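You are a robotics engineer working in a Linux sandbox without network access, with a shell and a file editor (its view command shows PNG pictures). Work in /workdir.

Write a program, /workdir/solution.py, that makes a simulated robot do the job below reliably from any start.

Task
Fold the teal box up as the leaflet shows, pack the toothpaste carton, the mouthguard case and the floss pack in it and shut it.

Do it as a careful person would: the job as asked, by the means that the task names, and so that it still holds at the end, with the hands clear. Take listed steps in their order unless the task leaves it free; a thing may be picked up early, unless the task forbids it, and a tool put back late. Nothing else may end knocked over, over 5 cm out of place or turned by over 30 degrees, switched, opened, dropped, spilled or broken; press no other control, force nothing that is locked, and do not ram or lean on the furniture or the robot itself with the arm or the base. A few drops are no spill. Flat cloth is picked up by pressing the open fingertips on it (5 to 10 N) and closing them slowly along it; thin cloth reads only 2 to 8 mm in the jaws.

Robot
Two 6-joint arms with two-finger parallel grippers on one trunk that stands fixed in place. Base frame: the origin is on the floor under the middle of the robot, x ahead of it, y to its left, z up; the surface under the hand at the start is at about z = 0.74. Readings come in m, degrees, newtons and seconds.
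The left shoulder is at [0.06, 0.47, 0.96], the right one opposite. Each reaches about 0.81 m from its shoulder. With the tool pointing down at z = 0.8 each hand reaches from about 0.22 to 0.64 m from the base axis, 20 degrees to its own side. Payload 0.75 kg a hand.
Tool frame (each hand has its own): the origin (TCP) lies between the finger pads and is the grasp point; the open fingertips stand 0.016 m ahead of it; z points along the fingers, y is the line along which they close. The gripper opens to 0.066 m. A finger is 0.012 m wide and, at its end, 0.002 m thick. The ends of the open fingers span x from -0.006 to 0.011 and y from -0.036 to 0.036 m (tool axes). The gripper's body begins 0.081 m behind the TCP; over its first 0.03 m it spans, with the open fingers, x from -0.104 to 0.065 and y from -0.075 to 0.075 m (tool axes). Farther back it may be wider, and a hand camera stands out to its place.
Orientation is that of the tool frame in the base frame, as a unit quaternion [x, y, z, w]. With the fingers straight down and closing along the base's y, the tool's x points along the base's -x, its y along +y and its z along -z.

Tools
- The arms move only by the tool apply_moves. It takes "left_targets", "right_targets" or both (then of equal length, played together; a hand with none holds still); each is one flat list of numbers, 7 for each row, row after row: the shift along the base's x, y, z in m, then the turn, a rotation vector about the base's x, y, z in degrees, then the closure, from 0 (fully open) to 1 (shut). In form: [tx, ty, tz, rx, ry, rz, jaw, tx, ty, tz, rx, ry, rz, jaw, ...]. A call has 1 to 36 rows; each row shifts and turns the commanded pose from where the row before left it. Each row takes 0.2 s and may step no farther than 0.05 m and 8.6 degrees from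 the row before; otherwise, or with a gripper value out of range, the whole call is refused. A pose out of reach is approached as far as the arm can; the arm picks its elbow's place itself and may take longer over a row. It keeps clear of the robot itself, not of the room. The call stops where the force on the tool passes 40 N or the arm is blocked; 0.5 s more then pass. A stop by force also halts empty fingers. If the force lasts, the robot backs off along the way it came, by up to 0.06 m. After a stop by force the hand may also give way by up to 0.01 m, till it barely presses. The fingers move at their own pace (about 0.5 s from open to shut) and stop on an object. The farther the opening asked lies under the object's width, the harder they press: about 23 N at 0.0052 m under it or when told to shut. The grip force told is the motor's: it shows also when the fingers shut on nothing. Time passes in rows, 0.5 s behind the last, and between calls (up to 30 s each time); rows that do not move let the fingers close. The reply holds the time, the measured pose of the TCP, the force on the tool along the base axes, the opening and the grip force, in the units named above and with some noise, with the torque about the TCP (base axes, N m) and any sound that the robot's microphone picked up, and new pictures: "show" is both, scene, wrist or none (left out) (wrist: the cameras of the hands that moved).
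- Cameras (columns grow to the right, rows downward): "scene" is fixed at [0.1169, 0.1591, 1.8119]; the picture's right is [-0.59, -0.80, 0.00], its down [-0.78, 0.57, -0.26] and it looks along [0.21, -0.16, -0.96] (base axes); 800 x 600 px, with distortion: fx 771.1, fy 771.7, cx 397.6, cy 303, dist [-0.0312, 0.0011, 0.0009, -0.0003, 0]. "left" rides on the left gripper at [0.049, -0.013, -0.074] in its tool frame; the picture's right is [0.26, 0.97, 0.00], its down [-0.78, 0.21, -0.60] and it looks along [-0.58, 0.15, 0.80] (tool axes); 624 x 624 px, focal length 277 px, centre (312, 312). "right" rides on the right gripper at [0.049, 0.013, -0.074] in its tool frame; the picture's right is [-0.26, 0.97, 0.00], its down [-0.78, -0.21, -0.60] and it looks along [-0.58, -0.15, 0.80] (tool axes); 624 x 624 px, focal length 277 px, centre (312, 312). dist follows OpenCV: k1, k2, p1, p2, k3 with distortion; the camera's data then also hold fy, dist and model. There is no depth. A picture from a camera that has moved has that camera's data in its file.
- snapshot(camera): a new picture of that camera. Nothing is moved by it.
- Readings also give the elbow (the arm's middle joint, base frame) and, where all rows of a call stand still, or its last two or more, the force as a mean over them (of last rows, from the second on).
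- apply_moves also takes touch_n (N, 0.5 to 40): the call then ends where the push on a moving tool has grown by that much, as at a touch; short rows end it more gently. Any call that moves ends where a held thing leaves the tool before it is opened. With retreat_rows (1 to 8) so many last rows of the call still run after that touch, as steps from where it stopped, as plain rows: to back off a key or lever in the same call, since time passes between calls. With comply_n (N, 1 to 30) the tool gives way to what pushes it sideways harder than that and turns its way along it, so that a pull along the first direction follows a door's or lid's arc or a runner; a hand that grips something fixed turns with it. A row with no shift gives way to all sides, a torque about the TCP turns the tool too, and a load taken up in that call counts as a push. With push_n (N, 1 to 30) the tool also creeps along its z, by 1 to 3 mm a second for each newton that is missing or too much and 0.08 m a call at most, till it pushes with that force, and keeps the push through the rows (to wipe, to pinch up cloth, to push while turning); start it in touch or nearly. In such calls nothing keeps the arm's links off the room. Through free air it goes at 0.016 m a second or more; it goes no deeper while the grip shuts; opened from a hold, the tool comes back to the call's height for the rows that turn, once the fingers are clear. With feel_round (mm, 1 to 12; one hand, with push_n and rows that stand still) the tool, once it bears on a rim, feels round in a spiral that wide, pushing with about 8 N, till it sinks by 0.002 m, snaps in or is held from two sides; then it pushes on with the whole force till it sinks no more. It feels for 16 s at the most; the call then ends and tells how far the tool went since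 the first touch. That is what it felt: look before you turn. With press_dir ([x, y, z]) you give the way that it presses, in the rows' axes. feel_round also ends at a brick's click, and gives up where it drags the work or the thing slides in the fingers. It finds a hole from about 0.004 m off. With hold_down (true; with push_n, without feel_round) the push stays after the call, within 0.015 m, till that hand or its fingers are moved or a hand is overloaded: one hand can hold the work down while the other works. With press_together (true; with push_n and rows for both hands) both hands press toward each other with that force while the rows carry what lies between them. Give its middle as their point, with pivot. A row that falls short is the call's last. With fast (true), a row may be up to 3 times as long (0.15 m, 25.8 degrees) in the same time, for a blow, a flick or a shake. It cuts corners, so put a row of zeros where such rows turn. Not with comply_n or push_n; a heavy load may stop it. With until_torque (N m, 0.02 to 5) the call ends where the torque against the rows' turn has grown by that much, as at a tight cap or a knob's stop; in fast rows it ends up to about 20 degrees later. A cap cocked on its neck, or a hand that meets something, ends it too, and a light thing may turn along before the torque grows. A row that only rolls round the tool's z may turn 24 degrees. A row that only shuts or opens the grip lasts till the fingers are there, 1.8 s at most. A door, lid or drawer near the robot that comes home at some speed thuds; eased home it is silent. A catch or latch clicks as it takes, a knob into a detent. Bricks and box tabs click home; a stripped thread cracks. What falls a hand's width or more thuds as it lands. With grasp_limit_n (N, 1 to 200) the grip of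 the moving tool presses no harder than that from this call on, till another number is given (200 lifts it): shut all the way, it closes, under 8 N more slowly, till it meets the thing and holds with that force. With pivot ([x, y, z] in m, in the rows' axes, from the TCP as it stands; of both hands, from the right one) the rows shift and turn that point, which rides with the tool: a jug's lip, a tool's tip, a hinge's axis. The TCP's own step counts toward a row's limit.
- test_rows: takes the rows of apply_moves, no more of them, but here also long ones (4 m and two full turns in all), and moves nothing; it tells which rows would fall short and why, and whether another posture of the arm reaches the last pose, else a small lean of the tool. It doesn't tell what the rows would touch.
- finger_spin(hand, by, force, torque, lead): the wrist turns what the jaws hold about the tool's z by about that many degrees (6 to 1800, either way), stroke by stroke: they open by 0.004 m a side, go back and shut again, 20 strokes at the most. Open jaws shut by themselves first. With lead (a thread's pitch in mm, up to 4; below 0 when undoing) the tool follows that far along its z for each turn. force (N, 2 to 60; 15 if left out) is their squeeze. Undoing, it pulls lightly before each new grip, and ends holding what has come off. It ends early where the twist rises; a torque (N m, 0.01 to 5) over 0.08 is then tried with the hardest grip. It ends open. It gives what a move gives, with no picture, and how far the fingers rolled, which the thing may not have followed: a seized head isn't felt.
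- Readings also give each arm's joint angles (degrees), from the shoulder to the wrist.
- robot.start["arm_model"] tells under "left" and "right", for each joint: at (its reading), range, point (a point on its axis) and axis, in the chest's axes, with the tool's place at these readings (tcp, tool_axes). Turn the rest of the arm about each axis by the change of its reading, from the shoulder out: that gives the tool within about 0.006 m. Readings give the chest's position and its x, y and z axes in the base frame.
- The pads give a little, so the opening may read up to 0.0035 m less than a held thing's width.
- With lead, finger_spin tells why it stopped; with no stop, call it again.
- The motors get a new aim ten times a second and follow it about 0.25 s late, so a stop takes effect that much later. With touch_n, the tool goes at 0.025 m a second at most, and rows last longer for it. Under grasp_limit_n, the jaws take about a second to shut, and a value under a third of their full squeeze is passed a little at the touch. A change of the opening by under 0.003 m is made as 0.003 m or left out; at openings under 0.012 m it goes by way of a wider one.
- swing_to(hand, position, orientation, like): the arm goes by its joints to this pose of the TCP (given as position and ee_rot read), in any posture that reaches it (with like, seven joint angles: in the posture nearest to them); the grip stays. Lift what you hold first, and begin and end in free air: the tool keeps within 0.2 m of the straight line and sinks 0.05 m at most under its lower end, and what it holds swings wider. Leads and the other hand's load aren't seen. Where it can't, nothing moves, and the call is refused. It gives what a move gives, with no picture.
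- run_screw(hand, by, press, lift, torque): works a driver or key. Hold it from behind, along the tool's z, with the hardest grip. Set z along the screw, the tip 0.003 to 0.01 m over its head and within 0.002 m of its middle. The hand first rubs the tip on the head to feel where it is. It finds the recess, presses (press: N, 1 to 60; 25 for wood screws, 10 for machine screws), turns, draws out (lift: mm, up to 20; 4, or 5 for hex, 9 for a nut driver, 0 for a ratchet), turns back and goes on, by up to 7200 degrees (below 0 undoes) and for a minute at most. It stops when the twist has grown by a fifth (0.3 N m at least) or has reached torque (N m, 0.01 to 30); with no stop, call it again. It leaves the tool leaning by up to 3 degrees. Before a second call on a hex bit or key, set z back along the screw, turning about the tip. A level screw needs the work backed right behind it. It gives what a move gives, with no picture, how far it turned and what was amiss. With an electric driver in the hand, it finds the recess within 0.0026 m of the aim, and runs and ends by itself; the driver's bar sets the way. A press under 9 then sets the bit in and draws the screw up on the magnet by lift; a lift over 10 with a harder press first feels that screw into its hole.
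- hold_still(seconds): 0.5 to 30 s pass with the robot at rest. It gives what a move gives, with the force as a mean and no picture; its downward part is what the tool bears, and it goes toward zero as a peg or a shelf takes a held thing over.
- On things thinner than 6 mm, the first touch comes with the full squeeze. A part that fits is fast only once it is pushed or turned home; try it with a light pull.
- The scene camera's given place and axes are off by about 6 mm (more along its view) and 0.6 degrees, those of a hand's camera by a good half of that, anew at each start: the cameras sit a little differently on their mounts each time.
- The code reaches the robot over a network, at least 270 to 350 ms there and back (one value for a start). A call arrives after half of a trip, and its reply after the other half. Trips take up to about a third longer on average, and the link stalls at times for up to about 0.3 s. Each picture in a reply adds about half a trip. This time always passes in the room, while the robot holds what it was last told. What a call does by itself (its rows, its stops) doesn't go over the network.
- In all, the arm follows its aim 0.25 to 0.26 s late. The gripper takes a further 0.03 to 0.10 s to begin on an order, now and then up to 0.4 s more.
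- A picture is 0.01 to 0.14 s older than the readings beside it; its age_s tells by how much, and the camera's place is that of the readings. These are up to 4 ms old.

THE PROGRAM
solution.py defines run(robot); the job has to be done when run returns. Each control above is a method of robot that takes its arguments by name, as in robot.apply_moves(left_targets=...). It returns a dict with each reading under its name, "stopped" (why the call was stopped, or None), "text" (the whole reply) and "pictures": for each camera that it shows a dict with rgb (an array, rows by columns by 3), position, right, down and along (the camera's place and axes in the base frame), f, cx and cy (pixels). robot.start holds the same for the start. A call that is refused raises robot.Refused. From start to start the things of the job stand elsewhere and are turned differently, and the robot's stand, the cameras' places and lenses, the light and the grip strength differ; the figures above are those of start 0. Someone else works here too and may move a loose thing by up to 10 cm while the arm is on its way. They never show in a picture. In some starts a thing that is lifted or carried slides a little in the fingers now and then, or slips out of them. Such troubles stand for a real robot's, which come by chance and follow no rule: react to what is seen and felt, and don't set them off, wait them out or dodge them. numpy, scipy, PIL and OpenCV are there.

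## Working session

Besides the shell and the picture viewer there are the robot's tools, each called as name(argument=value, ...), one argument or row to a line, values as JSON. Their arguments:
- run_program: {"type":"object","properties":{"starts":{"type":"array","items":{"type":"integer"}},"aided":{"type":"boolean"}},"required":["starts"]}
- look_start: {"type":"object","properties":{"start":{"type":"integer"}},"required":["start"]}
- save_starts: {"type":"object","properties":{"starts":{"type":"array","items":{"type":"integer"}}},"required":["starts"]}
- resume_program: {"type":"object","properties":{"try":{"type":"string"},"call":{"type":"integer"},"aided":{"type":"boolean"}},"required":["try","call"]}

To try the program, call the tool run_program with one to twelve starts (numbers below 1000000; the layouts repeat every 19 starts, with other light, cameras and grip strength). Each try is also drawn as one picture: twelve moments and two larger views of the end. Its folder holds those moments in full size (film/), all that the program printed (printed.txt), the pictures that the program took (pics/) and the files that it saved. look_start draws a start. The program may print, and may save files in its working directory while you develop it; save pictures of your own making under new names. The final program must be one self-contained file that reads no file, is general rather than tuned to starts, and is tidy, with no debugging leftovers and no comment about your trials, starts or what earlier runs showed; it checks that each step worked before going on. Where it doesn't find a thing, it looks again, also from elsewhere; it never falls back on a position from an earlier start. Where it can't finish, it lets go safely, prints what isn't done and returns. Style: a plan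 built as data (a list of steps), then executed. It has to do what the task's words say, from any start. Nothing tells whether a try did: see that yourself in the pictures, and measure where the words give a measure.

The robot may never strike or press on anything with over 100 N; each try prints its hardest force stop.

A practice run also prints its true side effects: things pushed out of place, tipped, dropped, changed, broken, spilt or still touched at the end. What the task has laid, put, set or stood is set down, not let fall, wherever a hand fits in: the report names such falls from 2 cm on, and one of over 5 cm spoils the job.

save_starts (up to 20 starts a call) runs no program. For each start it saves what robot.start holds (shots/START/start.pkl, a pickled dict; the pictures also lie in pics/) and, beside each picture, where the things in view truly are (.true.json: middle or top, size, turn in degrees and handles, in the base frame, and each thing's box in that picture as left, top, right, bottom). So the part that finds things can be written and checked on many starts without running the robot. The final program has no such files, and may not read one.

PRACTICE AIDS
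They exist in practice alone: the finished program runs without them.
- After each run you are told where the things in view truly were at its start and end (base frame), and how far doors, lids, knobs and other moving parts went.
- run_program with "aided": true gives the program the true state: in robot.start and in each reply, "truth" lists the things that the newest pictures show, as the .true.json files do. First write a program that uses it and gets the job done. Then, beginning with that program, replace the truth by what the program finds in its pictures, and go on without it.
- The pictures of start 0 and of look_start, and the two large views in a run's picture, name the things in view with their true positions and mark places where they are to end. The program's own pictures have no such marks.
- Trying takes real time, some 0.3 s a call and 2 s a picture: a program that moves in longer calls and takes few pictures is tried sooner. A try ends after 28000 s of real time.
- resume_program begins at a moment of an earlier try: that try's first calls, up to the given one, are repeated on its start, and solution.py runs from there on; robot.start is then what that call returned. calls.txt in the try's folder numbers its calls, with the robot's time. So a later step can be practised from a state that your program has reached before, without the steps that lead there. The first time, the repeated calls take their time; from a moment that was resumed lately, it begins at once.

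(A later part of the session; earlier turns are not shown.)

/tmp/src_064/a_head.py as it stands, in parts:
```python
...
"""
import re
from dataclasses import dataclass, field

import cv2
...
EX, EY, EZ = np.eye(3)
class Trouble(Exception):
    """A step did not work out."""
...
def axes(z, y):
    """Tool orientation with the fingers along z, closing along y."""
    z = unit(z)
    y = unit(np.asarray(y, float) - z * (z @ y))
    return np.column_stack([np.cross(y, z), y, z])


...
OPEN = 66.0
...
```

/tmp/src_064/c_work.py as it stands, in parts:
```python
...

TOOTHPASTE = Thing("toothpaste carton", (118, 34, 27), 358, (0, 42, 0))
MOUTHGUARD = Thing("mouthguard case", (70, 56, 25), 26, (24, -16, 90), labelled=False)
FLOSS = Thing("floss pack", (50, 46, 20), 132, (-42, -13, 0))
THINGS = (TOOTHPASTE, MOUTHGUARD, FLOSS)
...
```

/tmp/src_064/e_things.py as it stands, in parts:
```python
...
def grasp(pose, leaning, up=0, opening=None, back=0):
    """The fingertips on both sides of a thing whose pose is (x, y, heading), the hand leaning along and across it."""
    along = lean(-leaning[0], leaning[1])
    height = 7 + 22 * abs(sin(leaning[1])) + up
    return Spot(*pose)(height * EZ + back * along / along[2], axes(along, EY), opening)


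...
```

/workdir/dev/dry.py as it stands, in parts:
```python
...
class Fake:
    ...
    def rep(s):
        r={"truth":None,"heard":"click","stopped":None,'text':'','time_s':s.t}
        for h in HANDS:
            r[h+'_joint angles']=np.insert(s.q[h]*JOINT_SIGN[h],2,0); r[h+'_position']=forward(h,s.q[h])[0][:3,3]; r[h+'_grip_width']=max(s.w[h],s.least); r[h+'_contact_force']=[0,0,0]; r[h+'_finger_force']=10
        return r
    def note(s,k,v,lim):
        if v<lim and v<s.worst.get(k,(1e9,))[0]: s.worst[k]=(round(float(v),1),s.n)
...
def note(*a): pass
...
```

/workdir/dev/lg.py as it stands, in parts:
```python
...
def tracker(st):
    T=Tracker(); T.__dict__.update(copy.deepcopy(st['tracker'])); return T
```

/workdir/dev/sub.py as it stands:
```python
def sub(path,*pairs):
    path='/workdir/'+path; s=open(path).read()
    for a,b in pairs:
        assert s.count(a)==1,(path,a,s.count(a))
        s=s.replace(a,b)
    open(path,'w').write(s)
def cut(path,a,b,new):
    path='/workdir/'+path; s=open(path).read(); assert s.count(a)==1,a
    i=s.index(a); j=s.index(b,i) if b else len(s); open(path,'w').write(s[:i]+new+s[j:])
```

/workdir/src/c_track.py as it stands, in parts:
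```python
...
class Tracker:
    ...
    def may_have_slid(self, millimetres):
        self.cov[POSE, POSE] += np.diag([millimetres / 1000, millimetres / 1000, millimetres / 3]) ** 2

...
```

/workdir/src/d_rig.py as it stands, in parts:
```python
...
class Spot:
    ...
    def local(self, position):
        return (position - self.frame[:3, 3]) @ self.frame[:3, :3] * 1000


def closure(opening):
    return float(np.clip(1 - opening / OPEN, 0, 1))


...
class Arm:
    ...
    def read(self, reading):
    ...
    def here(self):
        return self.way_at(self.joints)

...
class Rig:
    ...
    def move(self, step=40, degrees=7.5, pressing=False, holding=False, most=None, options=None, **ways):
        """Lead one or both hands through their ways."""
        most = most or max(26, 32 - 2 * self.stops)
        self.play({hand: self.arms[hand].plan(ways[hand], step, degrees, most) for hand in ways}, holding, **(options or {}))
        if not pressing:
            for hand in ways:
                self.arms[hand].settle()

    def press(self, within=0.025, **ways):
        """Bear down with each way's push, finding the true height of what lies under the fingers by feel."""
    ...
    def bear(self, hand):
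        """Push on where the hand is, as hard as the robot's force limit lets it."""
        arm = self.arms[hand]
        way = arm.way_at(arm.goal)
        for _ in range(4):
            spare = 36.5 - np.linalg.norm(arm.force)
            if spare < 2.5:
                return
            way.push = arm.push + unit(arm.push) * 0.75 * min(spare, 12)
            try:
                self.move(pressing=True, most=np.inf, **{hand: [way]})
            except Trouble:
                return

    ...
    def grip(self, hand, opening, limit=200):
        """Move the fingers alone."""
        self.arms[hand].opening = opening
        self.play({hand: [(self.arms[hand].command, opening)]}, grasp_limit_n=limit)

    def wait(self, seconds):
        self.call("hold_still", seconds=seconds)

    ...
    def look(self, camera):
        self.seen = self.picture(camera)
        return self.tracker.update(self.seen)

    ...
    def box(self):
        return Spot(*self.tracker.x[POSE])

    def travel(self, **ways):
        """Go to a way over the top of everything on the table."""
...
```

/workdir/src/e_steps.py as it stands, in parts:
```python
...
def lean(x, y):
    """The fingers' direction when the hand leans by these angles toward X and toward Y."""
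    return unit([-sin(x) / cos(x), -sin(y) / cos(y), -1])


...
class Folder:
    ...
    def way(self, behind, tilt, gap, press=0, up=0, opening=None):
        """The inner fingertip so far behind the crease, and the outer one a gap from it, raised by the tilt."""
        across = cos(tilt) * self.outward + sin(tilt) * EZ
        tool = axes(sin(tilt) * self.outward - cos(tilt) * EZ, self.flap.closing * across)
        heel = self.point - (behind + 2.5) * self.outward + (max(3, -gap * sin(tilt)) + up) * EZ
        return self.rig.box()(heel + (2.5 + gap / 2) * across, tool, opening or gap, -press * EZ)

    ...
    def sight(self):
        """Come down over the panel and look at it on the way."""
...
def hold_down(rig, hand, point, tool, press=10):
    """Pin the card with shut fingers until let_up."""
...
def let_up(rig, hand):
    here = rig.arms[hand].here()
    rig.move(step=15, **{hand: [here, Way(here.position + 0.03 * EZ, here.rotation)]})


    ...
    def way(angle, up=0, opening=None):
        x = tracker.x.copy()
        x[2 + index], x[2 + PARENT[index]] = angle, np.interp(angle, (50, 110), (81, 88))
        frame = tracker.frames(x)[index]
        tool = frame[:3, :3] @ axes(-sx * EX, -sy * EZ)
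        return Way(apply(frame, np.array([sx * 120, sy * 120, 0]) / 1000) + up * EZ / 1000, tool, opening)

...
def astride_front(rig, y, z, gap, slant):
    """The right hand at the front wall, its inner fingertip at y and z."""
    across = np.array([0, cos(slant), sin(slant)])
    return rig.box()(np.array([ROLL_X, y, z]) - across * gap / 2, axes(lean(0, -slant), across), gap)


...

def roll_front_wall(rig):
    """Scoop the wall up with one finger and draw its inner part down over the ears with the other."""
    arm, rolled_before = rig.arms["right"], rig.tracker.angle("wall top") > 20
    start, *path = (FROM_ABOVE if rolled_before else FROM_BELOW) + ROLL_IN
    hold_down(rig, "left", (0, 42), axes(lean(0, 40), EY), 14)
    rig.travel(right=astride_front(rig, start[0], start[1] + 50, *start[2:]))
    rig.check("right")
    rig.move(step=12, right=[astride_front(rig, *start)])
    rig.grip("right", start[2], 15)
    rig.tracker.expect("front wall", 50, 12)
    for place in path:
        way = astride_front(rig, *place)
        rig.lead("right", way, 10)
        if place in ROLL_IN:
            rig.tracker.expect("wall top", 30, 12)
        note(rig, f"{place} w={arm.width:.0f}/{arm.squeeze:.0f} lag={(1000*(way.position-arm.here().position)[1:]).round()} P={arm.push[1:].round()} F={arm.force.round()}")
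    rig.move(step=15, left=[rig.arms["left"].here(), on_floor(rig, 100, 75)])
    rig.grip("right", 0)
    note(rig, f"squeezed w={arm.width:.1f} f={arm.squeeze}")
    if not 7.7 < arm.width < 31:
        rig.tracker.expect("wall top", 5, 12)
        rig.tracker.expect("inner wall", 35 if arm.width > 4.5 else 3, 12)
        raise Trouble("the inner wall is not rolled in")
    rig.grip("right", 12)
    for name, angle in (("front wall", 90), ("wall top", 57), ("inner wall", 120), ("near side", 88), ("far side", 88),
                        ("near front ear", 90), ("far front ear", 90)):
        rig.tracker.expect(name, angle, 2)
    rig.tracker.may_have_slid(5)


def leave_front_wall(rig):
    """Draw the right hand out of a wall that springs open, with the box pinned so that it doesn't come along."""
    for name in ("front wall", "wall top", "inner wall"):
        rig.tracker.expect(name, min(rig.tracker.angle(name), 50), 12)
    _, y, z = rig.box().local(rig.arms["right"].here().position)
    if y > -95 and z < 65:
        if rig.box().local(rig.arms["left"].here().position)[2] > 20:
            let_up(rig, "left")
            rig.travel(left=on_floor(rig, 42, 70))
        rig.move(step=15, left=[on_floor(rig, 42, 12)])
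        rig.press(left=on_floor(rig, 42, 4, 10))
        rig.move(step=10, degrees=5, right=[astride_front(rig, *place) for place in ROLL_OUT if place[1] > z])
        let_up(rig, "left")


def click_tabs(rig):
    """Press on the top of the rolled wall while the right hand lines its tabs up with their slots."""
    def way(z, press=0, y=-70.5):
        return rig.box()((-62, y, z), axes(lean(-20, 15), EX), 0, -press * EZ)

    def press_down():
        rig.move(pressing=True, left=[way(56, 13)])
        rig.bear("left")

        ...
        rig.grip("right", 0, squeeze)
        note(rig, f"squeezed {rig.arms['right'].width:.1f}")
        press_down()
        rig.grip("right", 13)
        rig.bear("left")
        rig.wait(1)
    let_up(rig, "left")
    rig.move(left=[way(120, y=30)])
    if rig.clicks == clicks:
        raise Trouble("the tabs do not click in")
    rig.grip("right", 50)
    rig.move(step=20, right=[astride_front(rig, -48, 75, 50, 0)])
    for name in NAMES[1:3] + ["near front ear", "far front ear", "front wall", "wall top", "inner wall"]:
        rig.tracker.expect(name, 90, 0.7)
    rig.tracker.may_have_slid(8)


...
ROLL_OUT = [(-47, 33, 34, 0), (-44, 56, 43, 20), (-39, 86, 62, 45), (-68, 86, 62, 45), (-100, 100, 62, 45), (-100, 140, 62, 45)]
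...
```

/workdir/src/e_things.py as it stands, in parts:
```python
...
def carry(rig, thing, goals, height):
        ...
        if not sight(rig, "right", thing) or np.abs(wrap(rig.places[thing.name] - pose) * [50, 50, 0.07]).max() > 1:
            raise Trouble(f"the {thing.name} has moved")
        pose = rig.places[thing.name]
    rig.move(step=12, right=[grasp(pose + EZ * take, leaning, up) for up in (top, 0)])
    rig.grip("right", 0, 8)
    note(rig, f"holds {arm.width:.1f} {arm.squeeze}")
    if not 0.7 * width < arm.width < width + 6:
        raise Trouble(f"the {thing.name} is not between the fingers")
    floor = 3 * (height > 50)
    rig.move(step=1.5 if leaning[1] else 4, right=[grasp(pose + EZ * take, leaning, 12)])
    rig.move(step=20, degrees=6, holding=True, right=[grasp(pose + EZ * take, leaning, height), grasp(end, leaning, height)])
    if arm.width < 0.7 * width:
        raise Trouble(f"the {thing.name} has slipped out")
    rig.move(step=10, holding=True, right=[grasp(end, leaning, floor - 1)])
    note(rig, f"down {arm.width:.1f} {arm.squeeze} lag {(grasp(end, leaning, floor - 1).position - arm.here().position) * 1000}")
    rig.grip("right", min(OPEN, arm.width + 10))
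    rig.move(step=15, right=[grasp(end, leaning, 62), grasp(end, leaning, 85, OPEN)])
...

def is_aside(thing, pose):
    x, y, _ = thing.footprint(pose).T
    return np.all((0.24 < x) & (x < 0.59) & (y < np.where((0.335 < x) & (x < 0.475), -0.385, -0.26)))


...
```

```bash
cd /workdir && cat dev/harness.py dev/build.py dev/dry.py dev/s.sh dev/st.sh dev/sub.py
```

```text
# ---- dev harness
import pickle, base64, copy, zlib, traceback
_notes=open('notes.txt','w')
_print=print
def print(*a): _print(*a,file=_notes,flush=True)
np.set_printoptions(precision=3, suppress=True, linewidth=200)
TRUE={'left side':'near side','right side':'far side','left front ear':'near front ear','right front ear':'far front ear','left back ear':'near back ear','right back ear':'far back ear','front wall':'front wall','wall top':'wall top','inner wall':'inner wall','back wall':'back wall','lid':'lid','left lid wing':'near wing','right lid wing':'far wing','lid flap':'flap'}
SHORT=dict(zip(NAMES[1:],'ns fs nfe ffe nbe fbe front top inner back lid nw fw flap'.split()))
def truth_of(things):
    T={t['name']:t for t in things}
    ang={TRUE[n[9:]]:t['now'] for n,t in T.items() if n[9:] in TRUE}
    b=T.get('teal box')
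    return (np.array([*b['centre'][:2],b['yaw'],b['tilt']]) if b else None),ang
def state_of(rig):
    return copy.deepcopy(dict(tracker=rig.tracker.__dict__,arms={h:{k:v for k,v in a.__dict__.items() if k!='tracker'} for h,a in rig.arms.items()},
        rest={k:v for k,v in rig.__dict__.items() if k not in('robot','tracker','arms','reply','log','marks','calls','seen','known','parked')}))
def restore(rig,st):
    rig.tracker.__dict__.update(st['tracker']); rig.__dict__.update(st['rest'])
    for h,a in rig.arms.items(): a.__dict__.update(st['arms'][h])
_last={}
class DevRig(Rig):
    def __init__(s,robot):
        super().__init__(robot); s.log=[('start',robot.start,None)]; s.marks={}; s.calls=0; s.known={}
    def call(s,control,**a):
        before=state_of(s); r=super().call(control,**a); s.calls+=1; r['args']=(control,a); s.log.append((s.calls,r,before))
        txt=r['text']; s.known.update(truth_of(r.get('truth') or [])[1])
        if r.get('stopped'): print(s.calls,'STOP',r['stopped'][:150])
        if 'out of reach' in txt: print(s.calls,'REACH',txt.split('out of reach')[1].split('\n')[0][35:])
        if r.get('heard'): print(s.calls,'HEARD',r['heard'])
        return r
    def move(s,*a,**k):
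        if WATCH: k['options']={**(k.get('options') or {}),'show':'wrist'} if k.get('pressing') else k.get('options')
        ok=super().move(*a,**k)
        if k.get('pressing') and WATCH and getattr(s,'loud',True):
            for h in HANDS:
                if h in k:
                    arm=s.arms[h]; print(f'  {s.calls} {h[0]} err',(s.box().frame[:3,:3].T@(arm.here().position-arm.way_at(arm.goal).position)*1000).round(1),'F',arm.force.round().astype(int),f'w={arm.width:.1f} f={s.reply[h+"_finger_force"]}',s.tell())
        return ok
    def tell(s,est=False):
        r=s.reply
        p,a=truth_of(r.get('truth') or []); out=''; a=s.known
        if p is not None: out+=(f'd{((s.tracker.x[POSE]-p[:3])*[1000,1000,1]).round(1)}' if est else f'{p}')
        for n in NAMES[1:]:
            if n in a and (abs(a[n]-_last.get(n,0))>1.5 or est and abs(s.tracker.angle(n)-a[n])>4 and s.tracker.doubt(n)<8): out+=f' {SHORT[n]}={a[n]:.0f}'+(f'({s.tracker.angle(n):.0f})' if est and abs(s.tracker.angle(n)-a[n])>1.5 else '')
        if not est: _last.update({n:v for n,v in a.items() if abs(v-_last.get(n,0))>1.5})
        return out
def note(rig,text): 'press' in text and not WATCH or print(' ',rig.calls,text,rig.tell())
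def note_thing(rig,camera,thing,pose):
    t=[t for t in rig.reply.get('truth') or [] if t['name']==thing.name]
    if pose is None or not t: return print(' ',rig.calls,camera,thing.name[:5],None if pose is None else pose.round(3))
    t=t[0]; m=1 if thing.labelled else 2
    print(' ',rig.calls,camera,thing.name[:5],pose.round(3),'d',((pose[:2]-t['centre'][:2])*1000).round(),round(wrap(m*(pose[2]-t['yaw']))/m),*(['tilt',t['tilt']] if t['tilt'] else []))
ATTEMPTS=TRIES
def note_trouble(rig,e): print(' ',rig.calls,'TROUBLE',str(e)[:80],[t.name for t in traceback.extract_tb(e.__traceback__)][1:4],rig.tell())
_update=Tracker.update
def run(robot):
    rig=DevRig(robot); first=0
    def update(t,p):
        sh=_update(t,p); e=rig.tell(True)
        if WATCH or sh<0.85 or '(' in e: print(f'  {rig.calls} see {p.camera} {sh:.2f}',e)
        return sh
    Tracker.update=update
    if RESUME:
        first,rig.calls,st=pickle.loads(zlib.decompress(base64.b64decode(RESUME))); restore(rig,st)
        if 'left_position' in robot.start:
            for a in rig.arms.values(): a.read(robot.start)
    try:
        for i,(words,*step) in list(enumerate(PLAN))[first:LAST]:
            rig.marks[i]=(rig.calls,state_of(rig)); print(f"== {i} {words} call {rig.calls} t={rig.reply.get('time_s')}")
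            if carry_out(rig,*step): print('FAILED'); return
        rig.marks[i+1]=(rig.calls,state_of(rig)); print(f"== {i+1} END call {rig.calls}",rig.tracker.x[POSE])
    except Exception: traceback.print_exc(file=_notes,limit=-2); _notes.flush()
    finally:
        pickle.dump(rig.marks,open('marks.pkl','wb')); pickle.dump(rig.log,open('log.pkl','wb'))
"""build.py [--from RUN STEP [AS]] [--last N] [--watch]"""
import sys,glob,pickle,zlib,base64
a=sys.argv[1:]; src=''.join(open(f).read() for f in sorted(glob.glob('/workdir/src/?_*.py')))
res=None
if '--from' in a:
    i=a.index('--from'); d=sorted(glob.glob(f'/workdir/runs/{a[i+1]}*'))[0]; k=int(a[i+2]); calls,st=pickle.load(open(d+'/marks.pkl','rb'))[k]
    if len(a)>i+3 and a[i+3].isdigit(): k=int(a[i+3])
    res=base64.b64encode(zlib.compress(pickle.dumps((k,calls,st)))).decode(); print('resume',d.split('/')[-1],'call',calls)
last=int(a[a.index('--last')+1]) if '--last' in a else None
open('/workdir/solution.py','w').write(src+f'\nRESUME={res!r}\nLAST={last}\nWATCH={"--watch" in a}\nTRIES={1 if "--once" in a else 6}\n'+open('/workdir/dev/harness.py').read())
"""kinematic dry run: perfect robot, no pictures; reports limits and clearances"""
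import sys,glob,itertools
for f in sorted(glob.glob('/workdir/src/?_*.py')): exec(open(f).read())
np.set_printoptions(precision=3, suppress=True, linewidth=200)
BOXES=[(-35,35,-75,75,-111,-78),(-30,30,-38,38,-150,-111),(-125,-30,-25,25,-150,-85),(30,67,-28,28,-105,-72),(-35,35,-35,35,-235,-150)]
def cloud():
    P=[]
    for b in BOXES:
        g=np.array(list(itertools.product(*[np.linspace(b[2*i],b[2*i+1],max(2,int((b[2*i+1]-b[2*i])/12)+1)) for i in range(3)])))
        P.append(g[np.any([(g[:,i]==b[2*i])|(g[:,i]==b[2*i+1]) for i in range(3)],0)])
    return np.vstack(P)/1000
BODY=cloud()
from scipy.spatial import cKDTree
class Fake:
    class Refused(Exception): pass
    def __init__(s):
        s.q={'left':np.array([-51.8,16.3,78.8,0,85.5,-51.8]),'right':np.array([29,16.6,81.3,0,82.8,28.9])}; s.w={h:0.066 for h in HANDS}; s.t=0; s.worst={}; s.start=s.rep(); s.tag=''; import pickle,os; s.start['pictures']=pickle.load(open(f'/workdir/shots/{os.environ.get("S",0)}/start.pkl','rb'))['pictures']
    def rep(s):
        r={"truth":None,"heard":"click","stopped":None,'text':'','time_s':s.t}
        for h in HANDS:
            r[h+'_joint angles']=np.insert(s.q[h]*JOINT_SIGN[h],2,0); r[h+'_position']=forward(h,s.q[h])[0][:3,3]; r[h+'_grip_width']=max(s.w[h],s.least); r[h+'_contact_force']=[0,0,0]; r[h+'_finger_force']=10
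        return r
    def note(s,k,v,lim):
        if v<lim and v<s.worst.get(k,(1e9,))[0]: s.worst[k]=(round(float(v),1),s.n)
    n=0; hold=None; lid=None; least=0.003
    def apply_moves(s,left_targets=None,right_targets=None,**kw):
        T={h:np.reshape(v,(-1,7)) for h,v in zip(HANDS,(left_targets,right_targets)) if v is not None}; s.n+=1
        for i in range(len(next(iter(T.values())))):
            s.t+=0.2
            for h in T:
                f=nudged(forward(h,s.q[h])[0],T[h][i,:6]); q=inverse(h,f,s.q[h]); s.note(h[0]+' jump',-np.abs(q-s.q[h]).max(),-20); s.q[h]=q; pinch=kw.get('grasp_limit_n') in (8,12) and T[h][i,6]<1; s.w[h]=s.w[h] if pinch or (s.hold==T[h][i,6]) else 0.066*(1-T[h][i,6]); s.hold=T[h][i,6] if pinch or s.hold==T[h][i,6] else None
                for j in range(6): s.note(f'{h[0]} q{j+1}',min(q[j]-JOINT_LOW[j],JOINT_HIGH[j]-q[j]),4)
                s.note(h[0]+' sing',abs(q[4]),12)
            P={h:apply(forward(h,s.q[h])[0],BODY) for h in HANDS}
            s.note('hands',cKDTree(P['left']).query(P['right'])[0].min()*1000,40)
            A={h:np.linspace(*forward(h,s.q[h])[2][[2,3]],12) for h in HANDS}
            s.note('forearm',min(cKDTree(P[a]).query(A[b])[0].min() for a,b in (HANDS,HANDS[::-1]))*1000-40,40)
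            x=s.rig.tracker.x.copy()
            if s.lid is not None: x[[12,13,16]]=s.lid
            F=s.rig.tracker.frames(x); last=i==len(next(iter(T.values())))-1
            for h in T:
                p=P[h]; s.note(h[0]+' table',(p[:,2].min()-TABLE)*1000,15)
                s.note(h[0]+' plate',np.maximum(p[:,0]-0.18,p[:,2]-0.833).min()*1000,15)
                s.note(h[0]+' leaflet',((0.51-p[:,0])*cos(31)+(p[:,2]-TABLE)*sin(31)).min()*1000,15)
                for k in range(1,15):
                    if (F[k][2,2]<0.95 or F[k][2,3]>TABLE+0.01) and (k<10 or last or s.lid is None):
                        l=(p-F[k][:3,3])@F[k][:3,:3]; s.note(f'{h[0]} {NAMES[k]}',(l@PLANES[k,:,:3].T-PLANES[k,:,3]).max(1).min()*1000,10)
        s.t+=0.85
        if kw.get('grasp_limit_n')==14 and right_targets and right_targets[-1]==1: s.w['right']=0.009
        return s.rep()
    def hold_still(s,seconds): s.t+=seconds; return s.rep()
STIFFNESS=STIFFNESS*1e6; DEAD_BAND=DEAD_BAND*0; SAG=SAG*0
def look(rig,cam):
    for n in NAMES[1:]: rig.tracker.expect(n,rig.tracker.angle(n),1)
    return 1
Rig.look=look; Rig.picture=lambda *a: None
def find_box(rig,*a,**k): rig.park(*HANDS); look(rig,0)
def note(*a): pass
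Rig.bear=lambda *a: None
def truth_of(a): return None,{}
def judge(rig,name,*a):
    rig.tracker.expect(name,90,1); return 40 if name=='back wall' else 120
Rig.press=lambda s,**w: s.move(step=4,pressing=True,**{h:[v] for h,v in w.items()})
_on_lid=on_lid
def on_lid(rig,name,point,back,lid,flap=55):
    fake.lid=(back,lid,flap); return _on_lid(rig,name,point,back,lid,flap)
def note_thing(*a): pass
START={'toothpaste carton':(0.43,-0.11,1),'mouthguard case':(0.39,-0.28,-67),'floss pack':(0.48,-0.01,-10)}
def sight(rig,camera,thing):
    rig.places.setdefault(thing.name,np.array(START[thing.name],float)); fake.least=thing.size[1]/1000; return True
_hold=hold_down
def hold_down(*a,**k):
    fake.least=0.009 if a[2]==(0,42) else 0.003; return _hold(*a,**k)
fake=Fake(); rig=Rig(fake); fake.rig=rig; rig.tracker.x[POSE]=0.35,0.2,-20
def go(steps,quiet=0):
    for i,(_,place,f,*a) in enumerate(steps):
        fake.worst={}; fake.n=0; fake.lid=None; fake.least=0.003
        if place: slide_box(rig,place)
        if f is get_ready: rig.park(*HANDS)
        else:
            try: f(rig,*a)
            except AttributeError as e: print(e)
        if i>=quiet: print(i,f.__name__,getattr(a[0],'name','') if a else '',f't={fake.t:.0f}',fake.worst)
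if __name__=='__main__': go(PLAN,int(sys.argv[1]) if len(sys.argv)>1 else 0)
#!/bin/bash
# s.sh run : troubles and last step of each start
for d in /workdir/runs/$1*; do echo "## $(basename $d) $(grep '^==' $d/notes.txt | tail -1 | cut -c1-60) $(tail -1 $d/notes.txt | cut -c1-${E:-60})"
awk '/^==/{s=$2} /TROUBLE|Error|thud/{print "  s" s, $0}' $d/notes.txt | sed -E "s/stopped in row ([0-9]+) \((l|r)[a-z]* hand\): the force[^[]*/FORCE \2\1 /; s/TROUBLE //; s/'//g; s/ +/ /g" | cut -c1-${W:-130}; done
#!/bin/bash
# st.sh run step : the notes of one step
sed -n "/^== $2 /,/^== $(($2+1)) /p" /workdir/runs/$1*/notes.txt | sed -E 's/\[ *0\.[0-9]+ +-?0\.[0-9]+ +-?[0-9]+\. +0\. +\]//; s/ +/ /g; s/\[ /[/g' | grep -v -E "${X:-^$}" | cut -c1-${W:-120}
def sub(path,*pairs):
    path='/workdir/'+path; s=open(path).read()
    for a,b in pairs:
        assert s.count(a)==1,(path,a,s.count(a))
        s=s.replace(a,b)
    open(path,'w').write(s)
def cut(path,a,b,new):
    path='/workdir/'+path; s=open(path).read(); assert s.count(a)==1,a
    i=s.index(a); j=s.index(b,i) if b else len(s); open(path,'w').write(s[:i]+new+s[j:])
```

```bash
cd /workdir && ls runs | tail -14; for d in runs/064*; do awk -v d=$(basename $d) '/^==/{s=$2} / down /{ if ($0 ~ /lag/) print d, "s" s, $0}' $d/notes.txt; done | sed -E 's/ +/ /g; s/\[ /[/' | awk '{z=$0; sub(/\].*/,"",z); n=split(z,a," "); if (a[n]+0 < -4.5) print}' | cut -c1-120
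```

```text
063_start216
063_start232
064_start122
064_start200
064_start201
064_start202
064_start203
064_start204
064_start207
064_start208
064_start209
064_start211
064_start216
064_start232
064_start203 s15 873 down 55.4 5.8 lag [-1.55 -4.316 -6.829] [0.348 -0.01 -1. 0. ]
064_start204 s15 905 down 55.0 8.0 lag [-0.502 -3.37 -5.088] [0.336 -0.014 -1. 0. ]
064_start209 s15 818 down 55.1 9.3 lag [-1.402 -1.694 -4.945] [0.344 -0.01 0. 0. ]
064_start209 s16 837 down 50.5 7.0 lag [-3.522 -7.944 -18.661] [ 0.346 -0.005 0. 0. ]
```

```bash
cd /workdir && for s in 14 15 16 17 18; do dev/st.sh 064_start209 $s; done; grep -l -E "down .*-(8\.7|18\.9)" runs/06[34]*/notes.txt; for d in runs/064*; do awk -v d=$(basename $d) '/^==/{s=$2} / down /{ if ($0 ~ /lag/ && s>=14) print d, "s" s, $0}' $d/notes.txt; done | sed -E 's/ +/ /g; s/\[ /[/; s/\] .*/]/' | cut -c5-90
```

```text
== 14 pack the toothpaste carton call 784 t=None
 785 see scene 0.73 d[2.5 -4.5 0.1]
 786 see scene 0.73 d[2.7 -4.4 0.1]
 786 scene tooth [0.533 -0.386 270.7 ] d [5. 1.] 0
 788 right tooth [0.534 -0.391 271.4 ] d [6. -4.] 0
 790 right tooth [0.533 -0.391 271.4 ] d [5. -4.] 0
 790 grasp toothpaste carton (0, 0) 180 [0.347 0.027 0.148] 
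 792 right tooth [0.534 -0.391 272.1 ] d [6. -4.] 1
 794 right tooth [0.533 -0.39 272.1 ] d [5. -3.] 1
 796 holds 33.4 8.0 
 799 down 33.4 7.8 lag [-0.995 -1.091 -1.112] 
 802 right tooth [0.341 0.02 -181.252] d [2. -3.] 0
== 15 pack the mouthguard case call 802 t=None
== 15 pack the mouthguard case call 802 t=None
 804 see scene 0.71 d[3. -4.2 0.2]
 805 see scene 0.73 d[3.1 -4.1 0.2]
 805 scene mouth [0.422 -0.438 -182.3 ] d [6. 1.] -2
 807 see right 0.00 d[3.1 -4.1 0.2]
 807 right mouth [0.418 -0.444 -179.3 ] d [2. -5.] 1
 809 see right 0.00 d[3.1 -4.1 0.2]
 809 right mouth [0.418 -0.444 -179.3 ] d [2. -5.] 1
 809 grasp mouthguard case (0, 0) 180 [0.371 -0.031 90.209] 
 811 see right 0.00 d[3.1 -4.1 0.2]
 811 right mouth [0.418 -0.444 -180. ] d [2. -5.] 0
 813 see right 0.00 d[3.1 -4.1 0.2]
 813 right mouth [0.418 -0.444 -177. ] d [2. -5.] 3
 815 holds 55.1 9.0 
 818 down 55.1 9.3 lag [-1.402 -1.694 -4.945] 
 821 right mouth [0.372 -0.029 -89.791] d [3. -3.] 0
== 16 pack the floss pack call 821 t=None
== 16 pack the floss pack call 821 t=None
 823 see scene 0.57 d[3.1 -5.1 0.2]
 824 scene floss [0.3 -0.331 -90. ] d [4. 1.] 0
 826 see right 0.00 d[5.6 1.7 -0.4]
 826 right floss [0.294 -0.338 -89.3 ] d [-2. -6.] 1
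 828 see right 0.00 d[5.6 1.7 -0.4]
 828 right floss [0.294 -0.337 -89.3 ] d [-2. -5.] 1
 828 grasp floss pack (0, 0) 90 [0.308 -0.021 -0.363] 
 830 see right 0.00 d[5.6 1.7 -0.4]
 830 right floss [0.295 -0.336 -89.3 ] d [-1. -4.] 1
 832 see right 0.00 d[5.6 1.7 -0.4]
 832 right floss [0.295 -0.336 -88.6 ] d [-1. -4.] 1
 834 holds 49.0 6.7 
 837 down 50.5 7.0 lag [-3.522 -7.944 -18.661] 
 840 right floss [0.314 -0.016 -90.363] d [5. -5.] 0
== 17 push the box within the left hand's reach call 840 t=None
== 17 push the box within the left hand's reach call 840 t=None
 842 see scene 0.74 d[6.4 -5.2 -0.3]
== 18 shut the lid call 846 t=None
== 18 shut the lid call 846 t=None
 852 see right 0.81 d[5.6 2.9 0.4]
 857 lid lag=[1. 2. 1.] w=0/0 back=51 lid=2
 858 lid lag=[2. 1. 2.] w=0/0 back=72 lid=5
 859 lid lag=[1. 2. 3.] w=0/0 back=82
 860 lid lag=[0. 0. 2.] w=0/0 back=90 lid=7
 861 lid lag=[-2. -2. 2.] w=0/0 lid=25
 862 lid lag=[-3. -2. 4.] w=0/0 [0.345 0.099 0. 1. ] nbe=92 fbe=92 lid=38
 863 lid lag=[-3. -2. 3.] w=0/0 lid=48
 864 lid lag=[-2. -0. 2.] w=0/0 lid=57
 865 lid lag=[1. 2. 1.] w=66/66 lid=54
 866 lid lag=[-1. 0. 3.] w=63/62 
 867 lid lag=[-1. 1. 1.] w=60/60 back=87 lid=59 flap=72
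 868 lid lag=[-0. 3. -0.] w=54/55 nbe=89 back=84 lid=65 flap=86
 869 lid lag=[-0. 3. -1.] w=50/50 lid=67 flap=98
 870 lid lag=[-0. 3. -1.] w=48/48 lid=71 flap=102
 871 lid lag=[-0. 3. -2.] w=48/48 back=86 lid=75
 872 lid lag=[-0. 3. -3.] w=48/48 lid=80 fw=91 flap=98
 873 lid lag=[-1. 0. 1.] w=64/66 lid=83 flap=93
 874 lid lag=[0. 3. -1.] w=29/30 lid=85
 876 lid lag=[2. 0. 2.] w=0/0 back=88 lid=92 flap=88
 877 lid lag=[2. 0. 5.] w=0/0 lid=95 flap=85
 882 shut? lid 92 covered 1.00 
== 19 END call 882 [0.351 0.102 -0.175]
runs/063_start205/notes.txt
start200 s14 855 down 33.5 8.1 lag [-0.128 -0.731 -0.06 ]
start200 s15 874 down 55.1 8.5 lag [-0.658 -2.147 -1.59 ]
start200 s16 893 down 48.9 8.1 lag [0.288 2.1 0.711]
start201 s14 821 down 33.5 7.6 lag [-0.926 -2.2 -2.061]
start201 s15 840 down 55.4 7.9 lag [0.895 -1.883 -3.267]
start201 s16 859 down 45.0 6.6 lag [-0.397 -1.331 -2.75 ]
start202 s14 870 down 33.1 8.2 lag [0.072 -0.841 -2.24 ]
start202 s15 889 down 55.4 4.7 lag [0.805 0.343 0.402]
start202 s16 908 down 44.9 7.9 lag [0.632 -2.901 -1.119]
start203 s14 841 down 33.5 8.3 lag [-0.63 -0.653 -0.236]
start203 s15 873 down 55.4 5.8 lag [-1.55 -4.316 -6.829]
start203 s16 898 down 44.9 7.2 lag [-0.767 -1.851 -2.85 ]
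start204 s14 886 down 33.6 7.4 lag [-1.496 -0.638 -2.133]
start204 s15 905 down 55.0 8.0 lag [-0.502 -3.37 -5.088]
start204 s16 924 down 49.1 5.6 lag [-1.649 -2.089 -4.38 ]
start207 s14 884 down 33.3 6.8 lag [0.524 1.865 1.054]
start207 s15 903 down 54.9 6.7 lag [-1.417 -1.364 -2.172]
start207 s16 922 down 49.0 6.7 lag [0.089 -0.471 -1.104]
start208 s14 828 down 33.2 8.3 lag [-0.188 -0.272 -2.195]
start208 s15 847 down 55.2 9.1 lag [0.162 -0.945 -0.613]
start208 s16 866 down 44.8 8.0 lag [-0.107 -0.554 -1.293]
start209 s14 799 down 33.4 7.8 lag [-0.995 -1.091 -1.112]
start209 s15 818 down 55.1 9.3 lag [-1.402 -1.694 -4.945]
start209 s16 837 down 50.5 7.0 lag [-3.522 -7.944 -18.661]
start232 s14 823 down 33.5 7.7 lag [-1.217 0.925 1.599]
start232 s15 842 down 55.0 8.7 lag [0.455 -1.74 -2.114]
start232 s16 861 down 49.0 7.8 lag [-0.604 -0.837 -1.762]
```

```bash
cd /workdir && W=150 X='lag=' dev/st.sh 064_start216 9 | head -50; echo; W=150 X='lag=' dev/st.sh 064_start200 9 | head -30
```

```text
== 9 roll the front wall over the ears and click it in call 437 t=841.2
471 STOP stopped in row 5 (right hand): the held thing left the tool; the commanded pose is now the measured one
 473 squeezed w=19.9 f=20.6 ns=87 fs=87 top=42 inner=123
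 477 see left 1.00 d[-4.9 6.8 0.1] top=44(57)
 479 see left 0.99 d[-4.9 6.9 0. ] top=45(57)
 487 bore [0. 0. -19.267] [1.1 9.6 33.9] top=53 inner=121
 489 squeezed 13.3 
 494 bore [0. 0. -20.023] [0.1 11. 35.7] top=56
 496 squeezed 11.9 
 502 bore [0. 0. -25.472] [3.4 8.2 36.9] 
 504 squeezed 9.1 top=58
508 STOP stopped in row 1 (left hand): the force on the tool passed its limit at 40 N (the readings are from after the stop); the commanded pose is no
 514 bore [0. 0. 0.] [0.2 -0.1 0.4] top=55 inner=120
 516 squeezed 8.8 top=59
520 REACH row 2 (row 2: the arm would meet the robot's body; short by 0.012 m and 1.0 degrees)
 536 TROUBLE the card is not under the fingers ['lock_front_wall', 'leave_front_wall', 'press'] fbe=93 top=55
 544 see scene 0.00 d[88.1 400.9 -43. ] ns=80(87) fs=80(88) nfe=86(90) ffe=84(90) fbe=83(90) front=28(50) top=17(50) inner=31(50)
 544 see scene 0.61 d[-94.7 -138. -33.2] ns=80(87) fs=80(88) nfe=86(90) ffe=84(90) fbe=83(90) front=28(50) top=17(50) inner=31(50)
 546 see left 0.03 d[-94.7 -137. -34.2] ns=80(87) fs=80(88) nfe=86(90) ffe=84(90) fbe=83(90) front=28(50) top=17(50) inner=31(50)
 546 TROUBLE the box is not where it was ['lock_front_wall', 'roll_front_wall', 'hold_down'] [0.267 -0.4 44. 61. ] ns=80 fs=80 nfe=86 ffe=84 fbe=83 fr
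 551 see scene 0.62 d[-96.6 -133.3 -33.8] ns=80(87) fs=80(88) ffe=84(90) fbe=83(90)
 551 see scene 0.62 d[-96.9 -136. -34. ] ns=80(87) fs=80(88) ffe=84(90) fbe=83(90)
552 REACH row 20 (row 20: joint 2 at its end (1 is at the shoulder); short by 0.009 m and 0.0 degrees)
 552 TROUBLE a place is out of reach ['lock_front_wall', 'roll_front_wall', 'hold_down'] [0.267 -0.401 44. 61. ]
 554 see scene 0.61 d[-98. -131.1 -34.6] ns=80(87) fs=80(88) ffe=84(90) fbe=83(90)
 554 see scene 0.61 d[-97.6 -135.7 -34.9] ns=80(87) fs=80(88) ffe=84(90) fbe=83(90)
555 REACH row 21 (row 21: the arm would meet the robot's body; short by 0.009 m and 0.0 degrees)
 555 TROUBLE a place is out of reach ['lock_front_wall', 'roll_front_wall', 'hold_down'] [0.267 -0.401 45. 61. ]
 560 see scene 0.62 d[-99.1 -130.4 -34.6] ns=80(87) fs=80(88) ffe=84(90) fbe=83(90)
 560 see scene 0.62 d[-98.4 -135.7 -34.9] ns=80(87) fs=80(88) ffe=84(90) fbe=83(90)
561 REACH row 21 (row 21: joint 2 at its end (1 is at the shoulder); short by 0.01 m and 0.0 degrees)
 561 TROUBLE a place is out of reach ['lock_front_wall', 'roll_front_wall', 'hold_down'] [0.267 -0.402 45. 61. ]
 566 see scene 0.63 d[-99.9 -128.3 -34.5] ns=80(87) fs=80(88) ffe=84(90) fbe=83(90)
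 566 see scene 0.62 d[-99.2 -133. -34.8] ns=80(87) fs=80(88) ffe=84(90) fbe=83(90)
567 REACH row 21 (row 21: joint 2 at its end (1 is at the shoulder); short by 0.01 m and 0.0 degrees)
 567 TROUBLE a place is out of reach ['lock_front_wall', 'roll_front_wall', 'hold_down'] [0.267 -0.402 45. 61. ]
FAILED

== 9 roll the front wall over the ears and click it in call 468 t=920.2
 470 see left 1.00 d[2.4 -2.9 0.6] ffe=82(87)
 474 see right 0.98 d[1.4 -1.9 0.6] ffe=82(87)
500 STOP stopped in row 4 (right hand): the held thing left the tool; the commanded pose is now the measured one
501 STOP stopped in row 2 (right hand): the held thing left the tool; the commanded pose is now the measured one
 503 squeezed w=9.2 f=28.2 fs=88 top=55 inner=124
 514 bore [0. 0. -18.959] [-1.8 -4.4 34.1] [0.352 -0.001 -1. 2. ] ns=88 top=70 inner=108
 516 squeezed 8.6 inner=111
 520 bore [0. 0. -20.461] [-4.2 9.9 32.4] top=74 inner=107
 522 squeezed 8.6 
 526 bore [0. 0. -20.476] [-2.6 4.6 34.9] top=76 inner=104
 528 squeezed 8.4 
532 HEARD click, click
 532 bore [0. 0. -20.891] [-2.7 0.9 35.3] [0.353 -0.002 -1. 1. ] top=80 inner=100
 538 see scene 0.99 d[2.5 -3.6 -0.2] top=79(90) inner=100(90)
== 10 crease the lid's flap call 538 t=None
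```

```bash
cd /workdir && cat > /tmp/e1.py <<'EOF'
exec(open('/workdir/dev/sub.py').read())
sub('src/a_head.py',("import re\nfrom dataclasses","import re\nfrom contextlib import suppress\nfrom dataclasses"))
sub('src/d_rig.py',("""            if spare < 2.5:
                return
""","""            if spare < 2.5 or np.linalg.norm(arm.here().position - way.position) > 0.008:
                return
"""))
sub('src/e_steps.py',("""    rig.grip("right", 0)
    note(rig, f"squeezed w={arm.width:.1f} f={arm.squeeze}")
    if not 7.7""","""    squeeze_wall(rig)
    if not 7.7"""),
('''def roll_front_wall(rig):''','''def squeeze_wall(rig):
    """Close the right hand on the rolled wall, with a fresh start each time that the inner wall sticks."""
    arm = rig.arms["right"]
    rig.grip("right", 0)
    note(rig, f"squeezed w={arm.width:.1f} f={arm.squeeze}")
    for _ in range(2):
        if arm.width > 12:
            rig.grip("right", arm.width + 4)
            rig.grip("right", 0)
            note(rig, f"squeezed w={arm.width:.1f} f={arm.squeeze}")


def roll_front_wall(rig):'''))
cut('src/e_steps.py','''        if rig.box().local(rig.arms["left"].here().position)[2] > 20:''','''        rig.move(step=10, degrees=5, right=[astride_front(rig, *place) for place in ROLL_OUT''',
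'''        with suppress(Trouble):
            hold_down(rig, "left", (0, 42), axes(lean(0, 40), EY))
''')
cut('src/e_steps.py','def click_tabs(rig):','''    if rig.clicks == clicks:
        raise Trouble("the tabs''','''def on_wall_top(rig, y, z, press=0):
    return rig.box()((-62, y, z), axes(lean(-20, 15), EX), 0, -press * EZ)


def press_wall_top(rig, y):
    """Bear on the top of the rolled wall while the right hand lines its tabs up with their slots."""
    def bear():
        rig.bear("left")
        note(rig, f"bore {rig.arms['left'].push} {rig.arms['left'].force} at {rig.box().local(rig.arms['left'].here().position).round(1)} rise {rig.arms['left'].rise * 1000:.1f}")
        if rig.box().local(rig.arms["left"].here().position)[2] < 46:
            raise Trouble("the finger has slid off the wall")

    clicks = rig.clicks
    for z in (110, 78):
        rig.move(step=20, left=[on_wall_top(rig, y, z)])
        rig.look("left")
    rig.move(step=6, left=[on_wall_top(rig, y, 64)])
    rig.press(0.012, left=on_wall_top(rig, y, 59, 6))
    rig.move(pressing=True, left=[on_wall_top(rig, y, 56, 13)])
    bear()
    for squeeze in (14, 8, 20, 14):
        if rig.clicks > clicks:
            return
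        rig.move(pressing=True, left=[on_wall_top(rig, y, 57, 5)])
        rig.grip("right", 0, squeeze)
        note(rig, f"squeezed {rig.arms['right'].width:.1f}")
        rig.move(pressing=True, left=[on_wall_top(rig, y, 56, 13)])
        rig.bear("left")
        rig.grip("right", 13)
        bear()
        rig.wait(1)


def click_tabs(rig):
    """Press the rolled wall home, trying other spots on its top until the tabs are heard to click."""
    clicks = rig.clicks
    rig.travel(left=on_wall_top(rig, 30, 120))
    for y in (-70.5, -72, -69):
        with suppress(Trouble):
            press_wall_top(rig, y)
        let_up(rig, "left")
        note(rig, f"landing {y} done")
        if rig.clicks > clicks:
            break
        squeeze_wall(rig)
        rig.grip("right", 12)
        rig.tracker.may_have_slid(5)
    rig.move(left=[on_wall_top(rig, y, 110), on_wall_top(rig, 30, 120)])
''')
sub('src/c_work.py',("358, (0, 42, 0)","358, (0, 46, 0)"),("(24, -16, 90)","(24, -18, 90)"),("(-42, -13, 0)","(-42, -15, 0)"))
cut('src/e_things.py','''    floor = 3 * (height > 50)''','''def is_aside''','''    start, boxed = pose + EZ * take, height > 50
    rig.move(step=1.5 if leaning[1] else 4, right=[grasp(start, leaning, 12)])
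    rig.move(step=20, degrees=6, holding=True, right=[grasp(start, leaning, height), grasp(end, leaning, height)])
    if arm.width < 0.7 * width:
        raise Trouble(f"the {thing.name} has slipped out")
    if boxed:
        rig.look("right")
        end[:2] = min(goals(), key=lambda goal: np.linalg.norm((goal - end)[:2]))[:2]
    bottom = grasp(end, leaning, 3 * boxed - 1)
    rig.move(step=10, holding=True, right=[grasp(end, leaning, height), bottom])
    note(rig, f"down {arm.width:.1f} {arm.squeeze} lag {(bottom.position - arm.here().position) * 1000}")
    if blocked := arm.here().position[2] - bottom.position[2] > 0.008 + 0.002 * rig.attempt:
        rig.move(step=15, degrees=6, holding=True,
                 right=[grasp(end, leaning, height), grasp(start, leaning, height), grasp(start, leaning, 0)])
        end = start
    rig.grip("right", min(OPEN, arm.width + 10))
    rig.move(step=15, right=[grasp(end, leaning, 62), grasp(end, leaning, 85, OPEN)])
    rig.places[thing.name] = end - EZ * take
    if blocked:
        raise Trouble(f"something is in the way of the {thing.name}")
    if not sight(rig, "right", thing):
        raise Trouble(f"the {thing.name} is not where it was put")


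''')
EOF
python3 /tmp/e1.py && sed -i 's/^Rig.press=lambda s,\*\*w:/Rig.press=lambda s,*a,**w:/' dev/dry.py && S=200 python3 dev/dry.py 2>&1 | cut -c1-220
```

```text
0 get_ready  t=4 {}
1 set_aside toothpaste carton t=26 {'r leaflet': (-29.9, 10)}
2 set_aside mouthguard case t=53 {}
3 set_aside floss pack t=80 {'r leaflet': (11.3, 6)}
Traceback (most recent call last):
  File "/workdir/dev/dry.py", line 84, in <module>
    if __name__=='__main__': go(PLAN,int(sys.argv[1]) if len(sys.argv)>1 else 0)
                             ~~^^^^^^^^^^^^^^^^^^^^^^^^^^^^^^^^^^^^^^^^^^^^^^^^^
  File "/workdir/dev/dry.py", line 81, in go
    try: f(rig,*a)
         ~^^^^^^^^
  File "<string>", line 245, in fold_up
  File "<string>", line 234, in bend_over
Trouble: the far side does not bend over
```

```bash
cd /workdir && python3 - <<'EOF'
exec(open('/workdir/dev/sub.py').read())
sub('dev/dry.py',("        return s.rep()\n    def hold_still","        if kw.get('grasp_limit_n')==14 and left_targets and abs(left_targets[-1]-closure(5))<1e-6: s.w['left']=0.009\n        return s.rep()\n    def hold_still"))
EOF
S=200 python3 dev/dry.py 2>&1 | cut -c1-220
```

```text
0 get_ready  t=4 {}
1 set_aside toothpaste carton t=26 {'r leaflet': (-29.9, 10)}
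2 set_aside mouthguard case t=53 {}
3 set_aside floss pack t=80 {'r leaflet': (11.3, 6)}
4 fold_up far side t=189 {}
5 fold_up near side t=296 {'l far side': (8.3, 60), 'l far back ear': (7.9, 60)}
6 fold_ears  t=376 {'hands': (37.3, 22)}
7 fold_ears  t=453 {}
8 lift_inner_wall  t=508 {}
9 lock_front_wall  t=568 {'hands': (20.2, 23), 'r inner wall': (8.3, 19), 'forearm': (19.3, 24)}
10 fold_up flap t=658 {}
11 fold_up far wing t=752 {}
12 fold_up near wing t=860 {'l far wing': (3.8, 60)}
13 raise_back_wall  t=913 {'hands': (27.5, 17), 'forearm': (36.1, 17), 'l flap': (6.5, 17)}
14 pack toothpaste carton t=936 {'r leaflet': (-29.4, 6)}
15 pack mouthguard case t=964 {}
16 pack floss pack t=990 {}
17 push_box  t=1007 {'r front wall': (1.3, 3), 'r wall top': (-0.2, 3), 'r inner wall': (1.7, 3)}
'NoneType' object has no attribute 'camera'
18 shut_lid  t=1062 {'l jump': (-20.7, 2), 'hands': (28.6, 23)}
```

```bash
cd /workdir && python3 dev/build.py && python3 -m py_compile solution.py && cp -r src /tmp/src_065 && df -h /workdir | tail -1 && du -sh runs
```

```text
/dev/vda        252G   16G   66G  20% /
14G	runs
```

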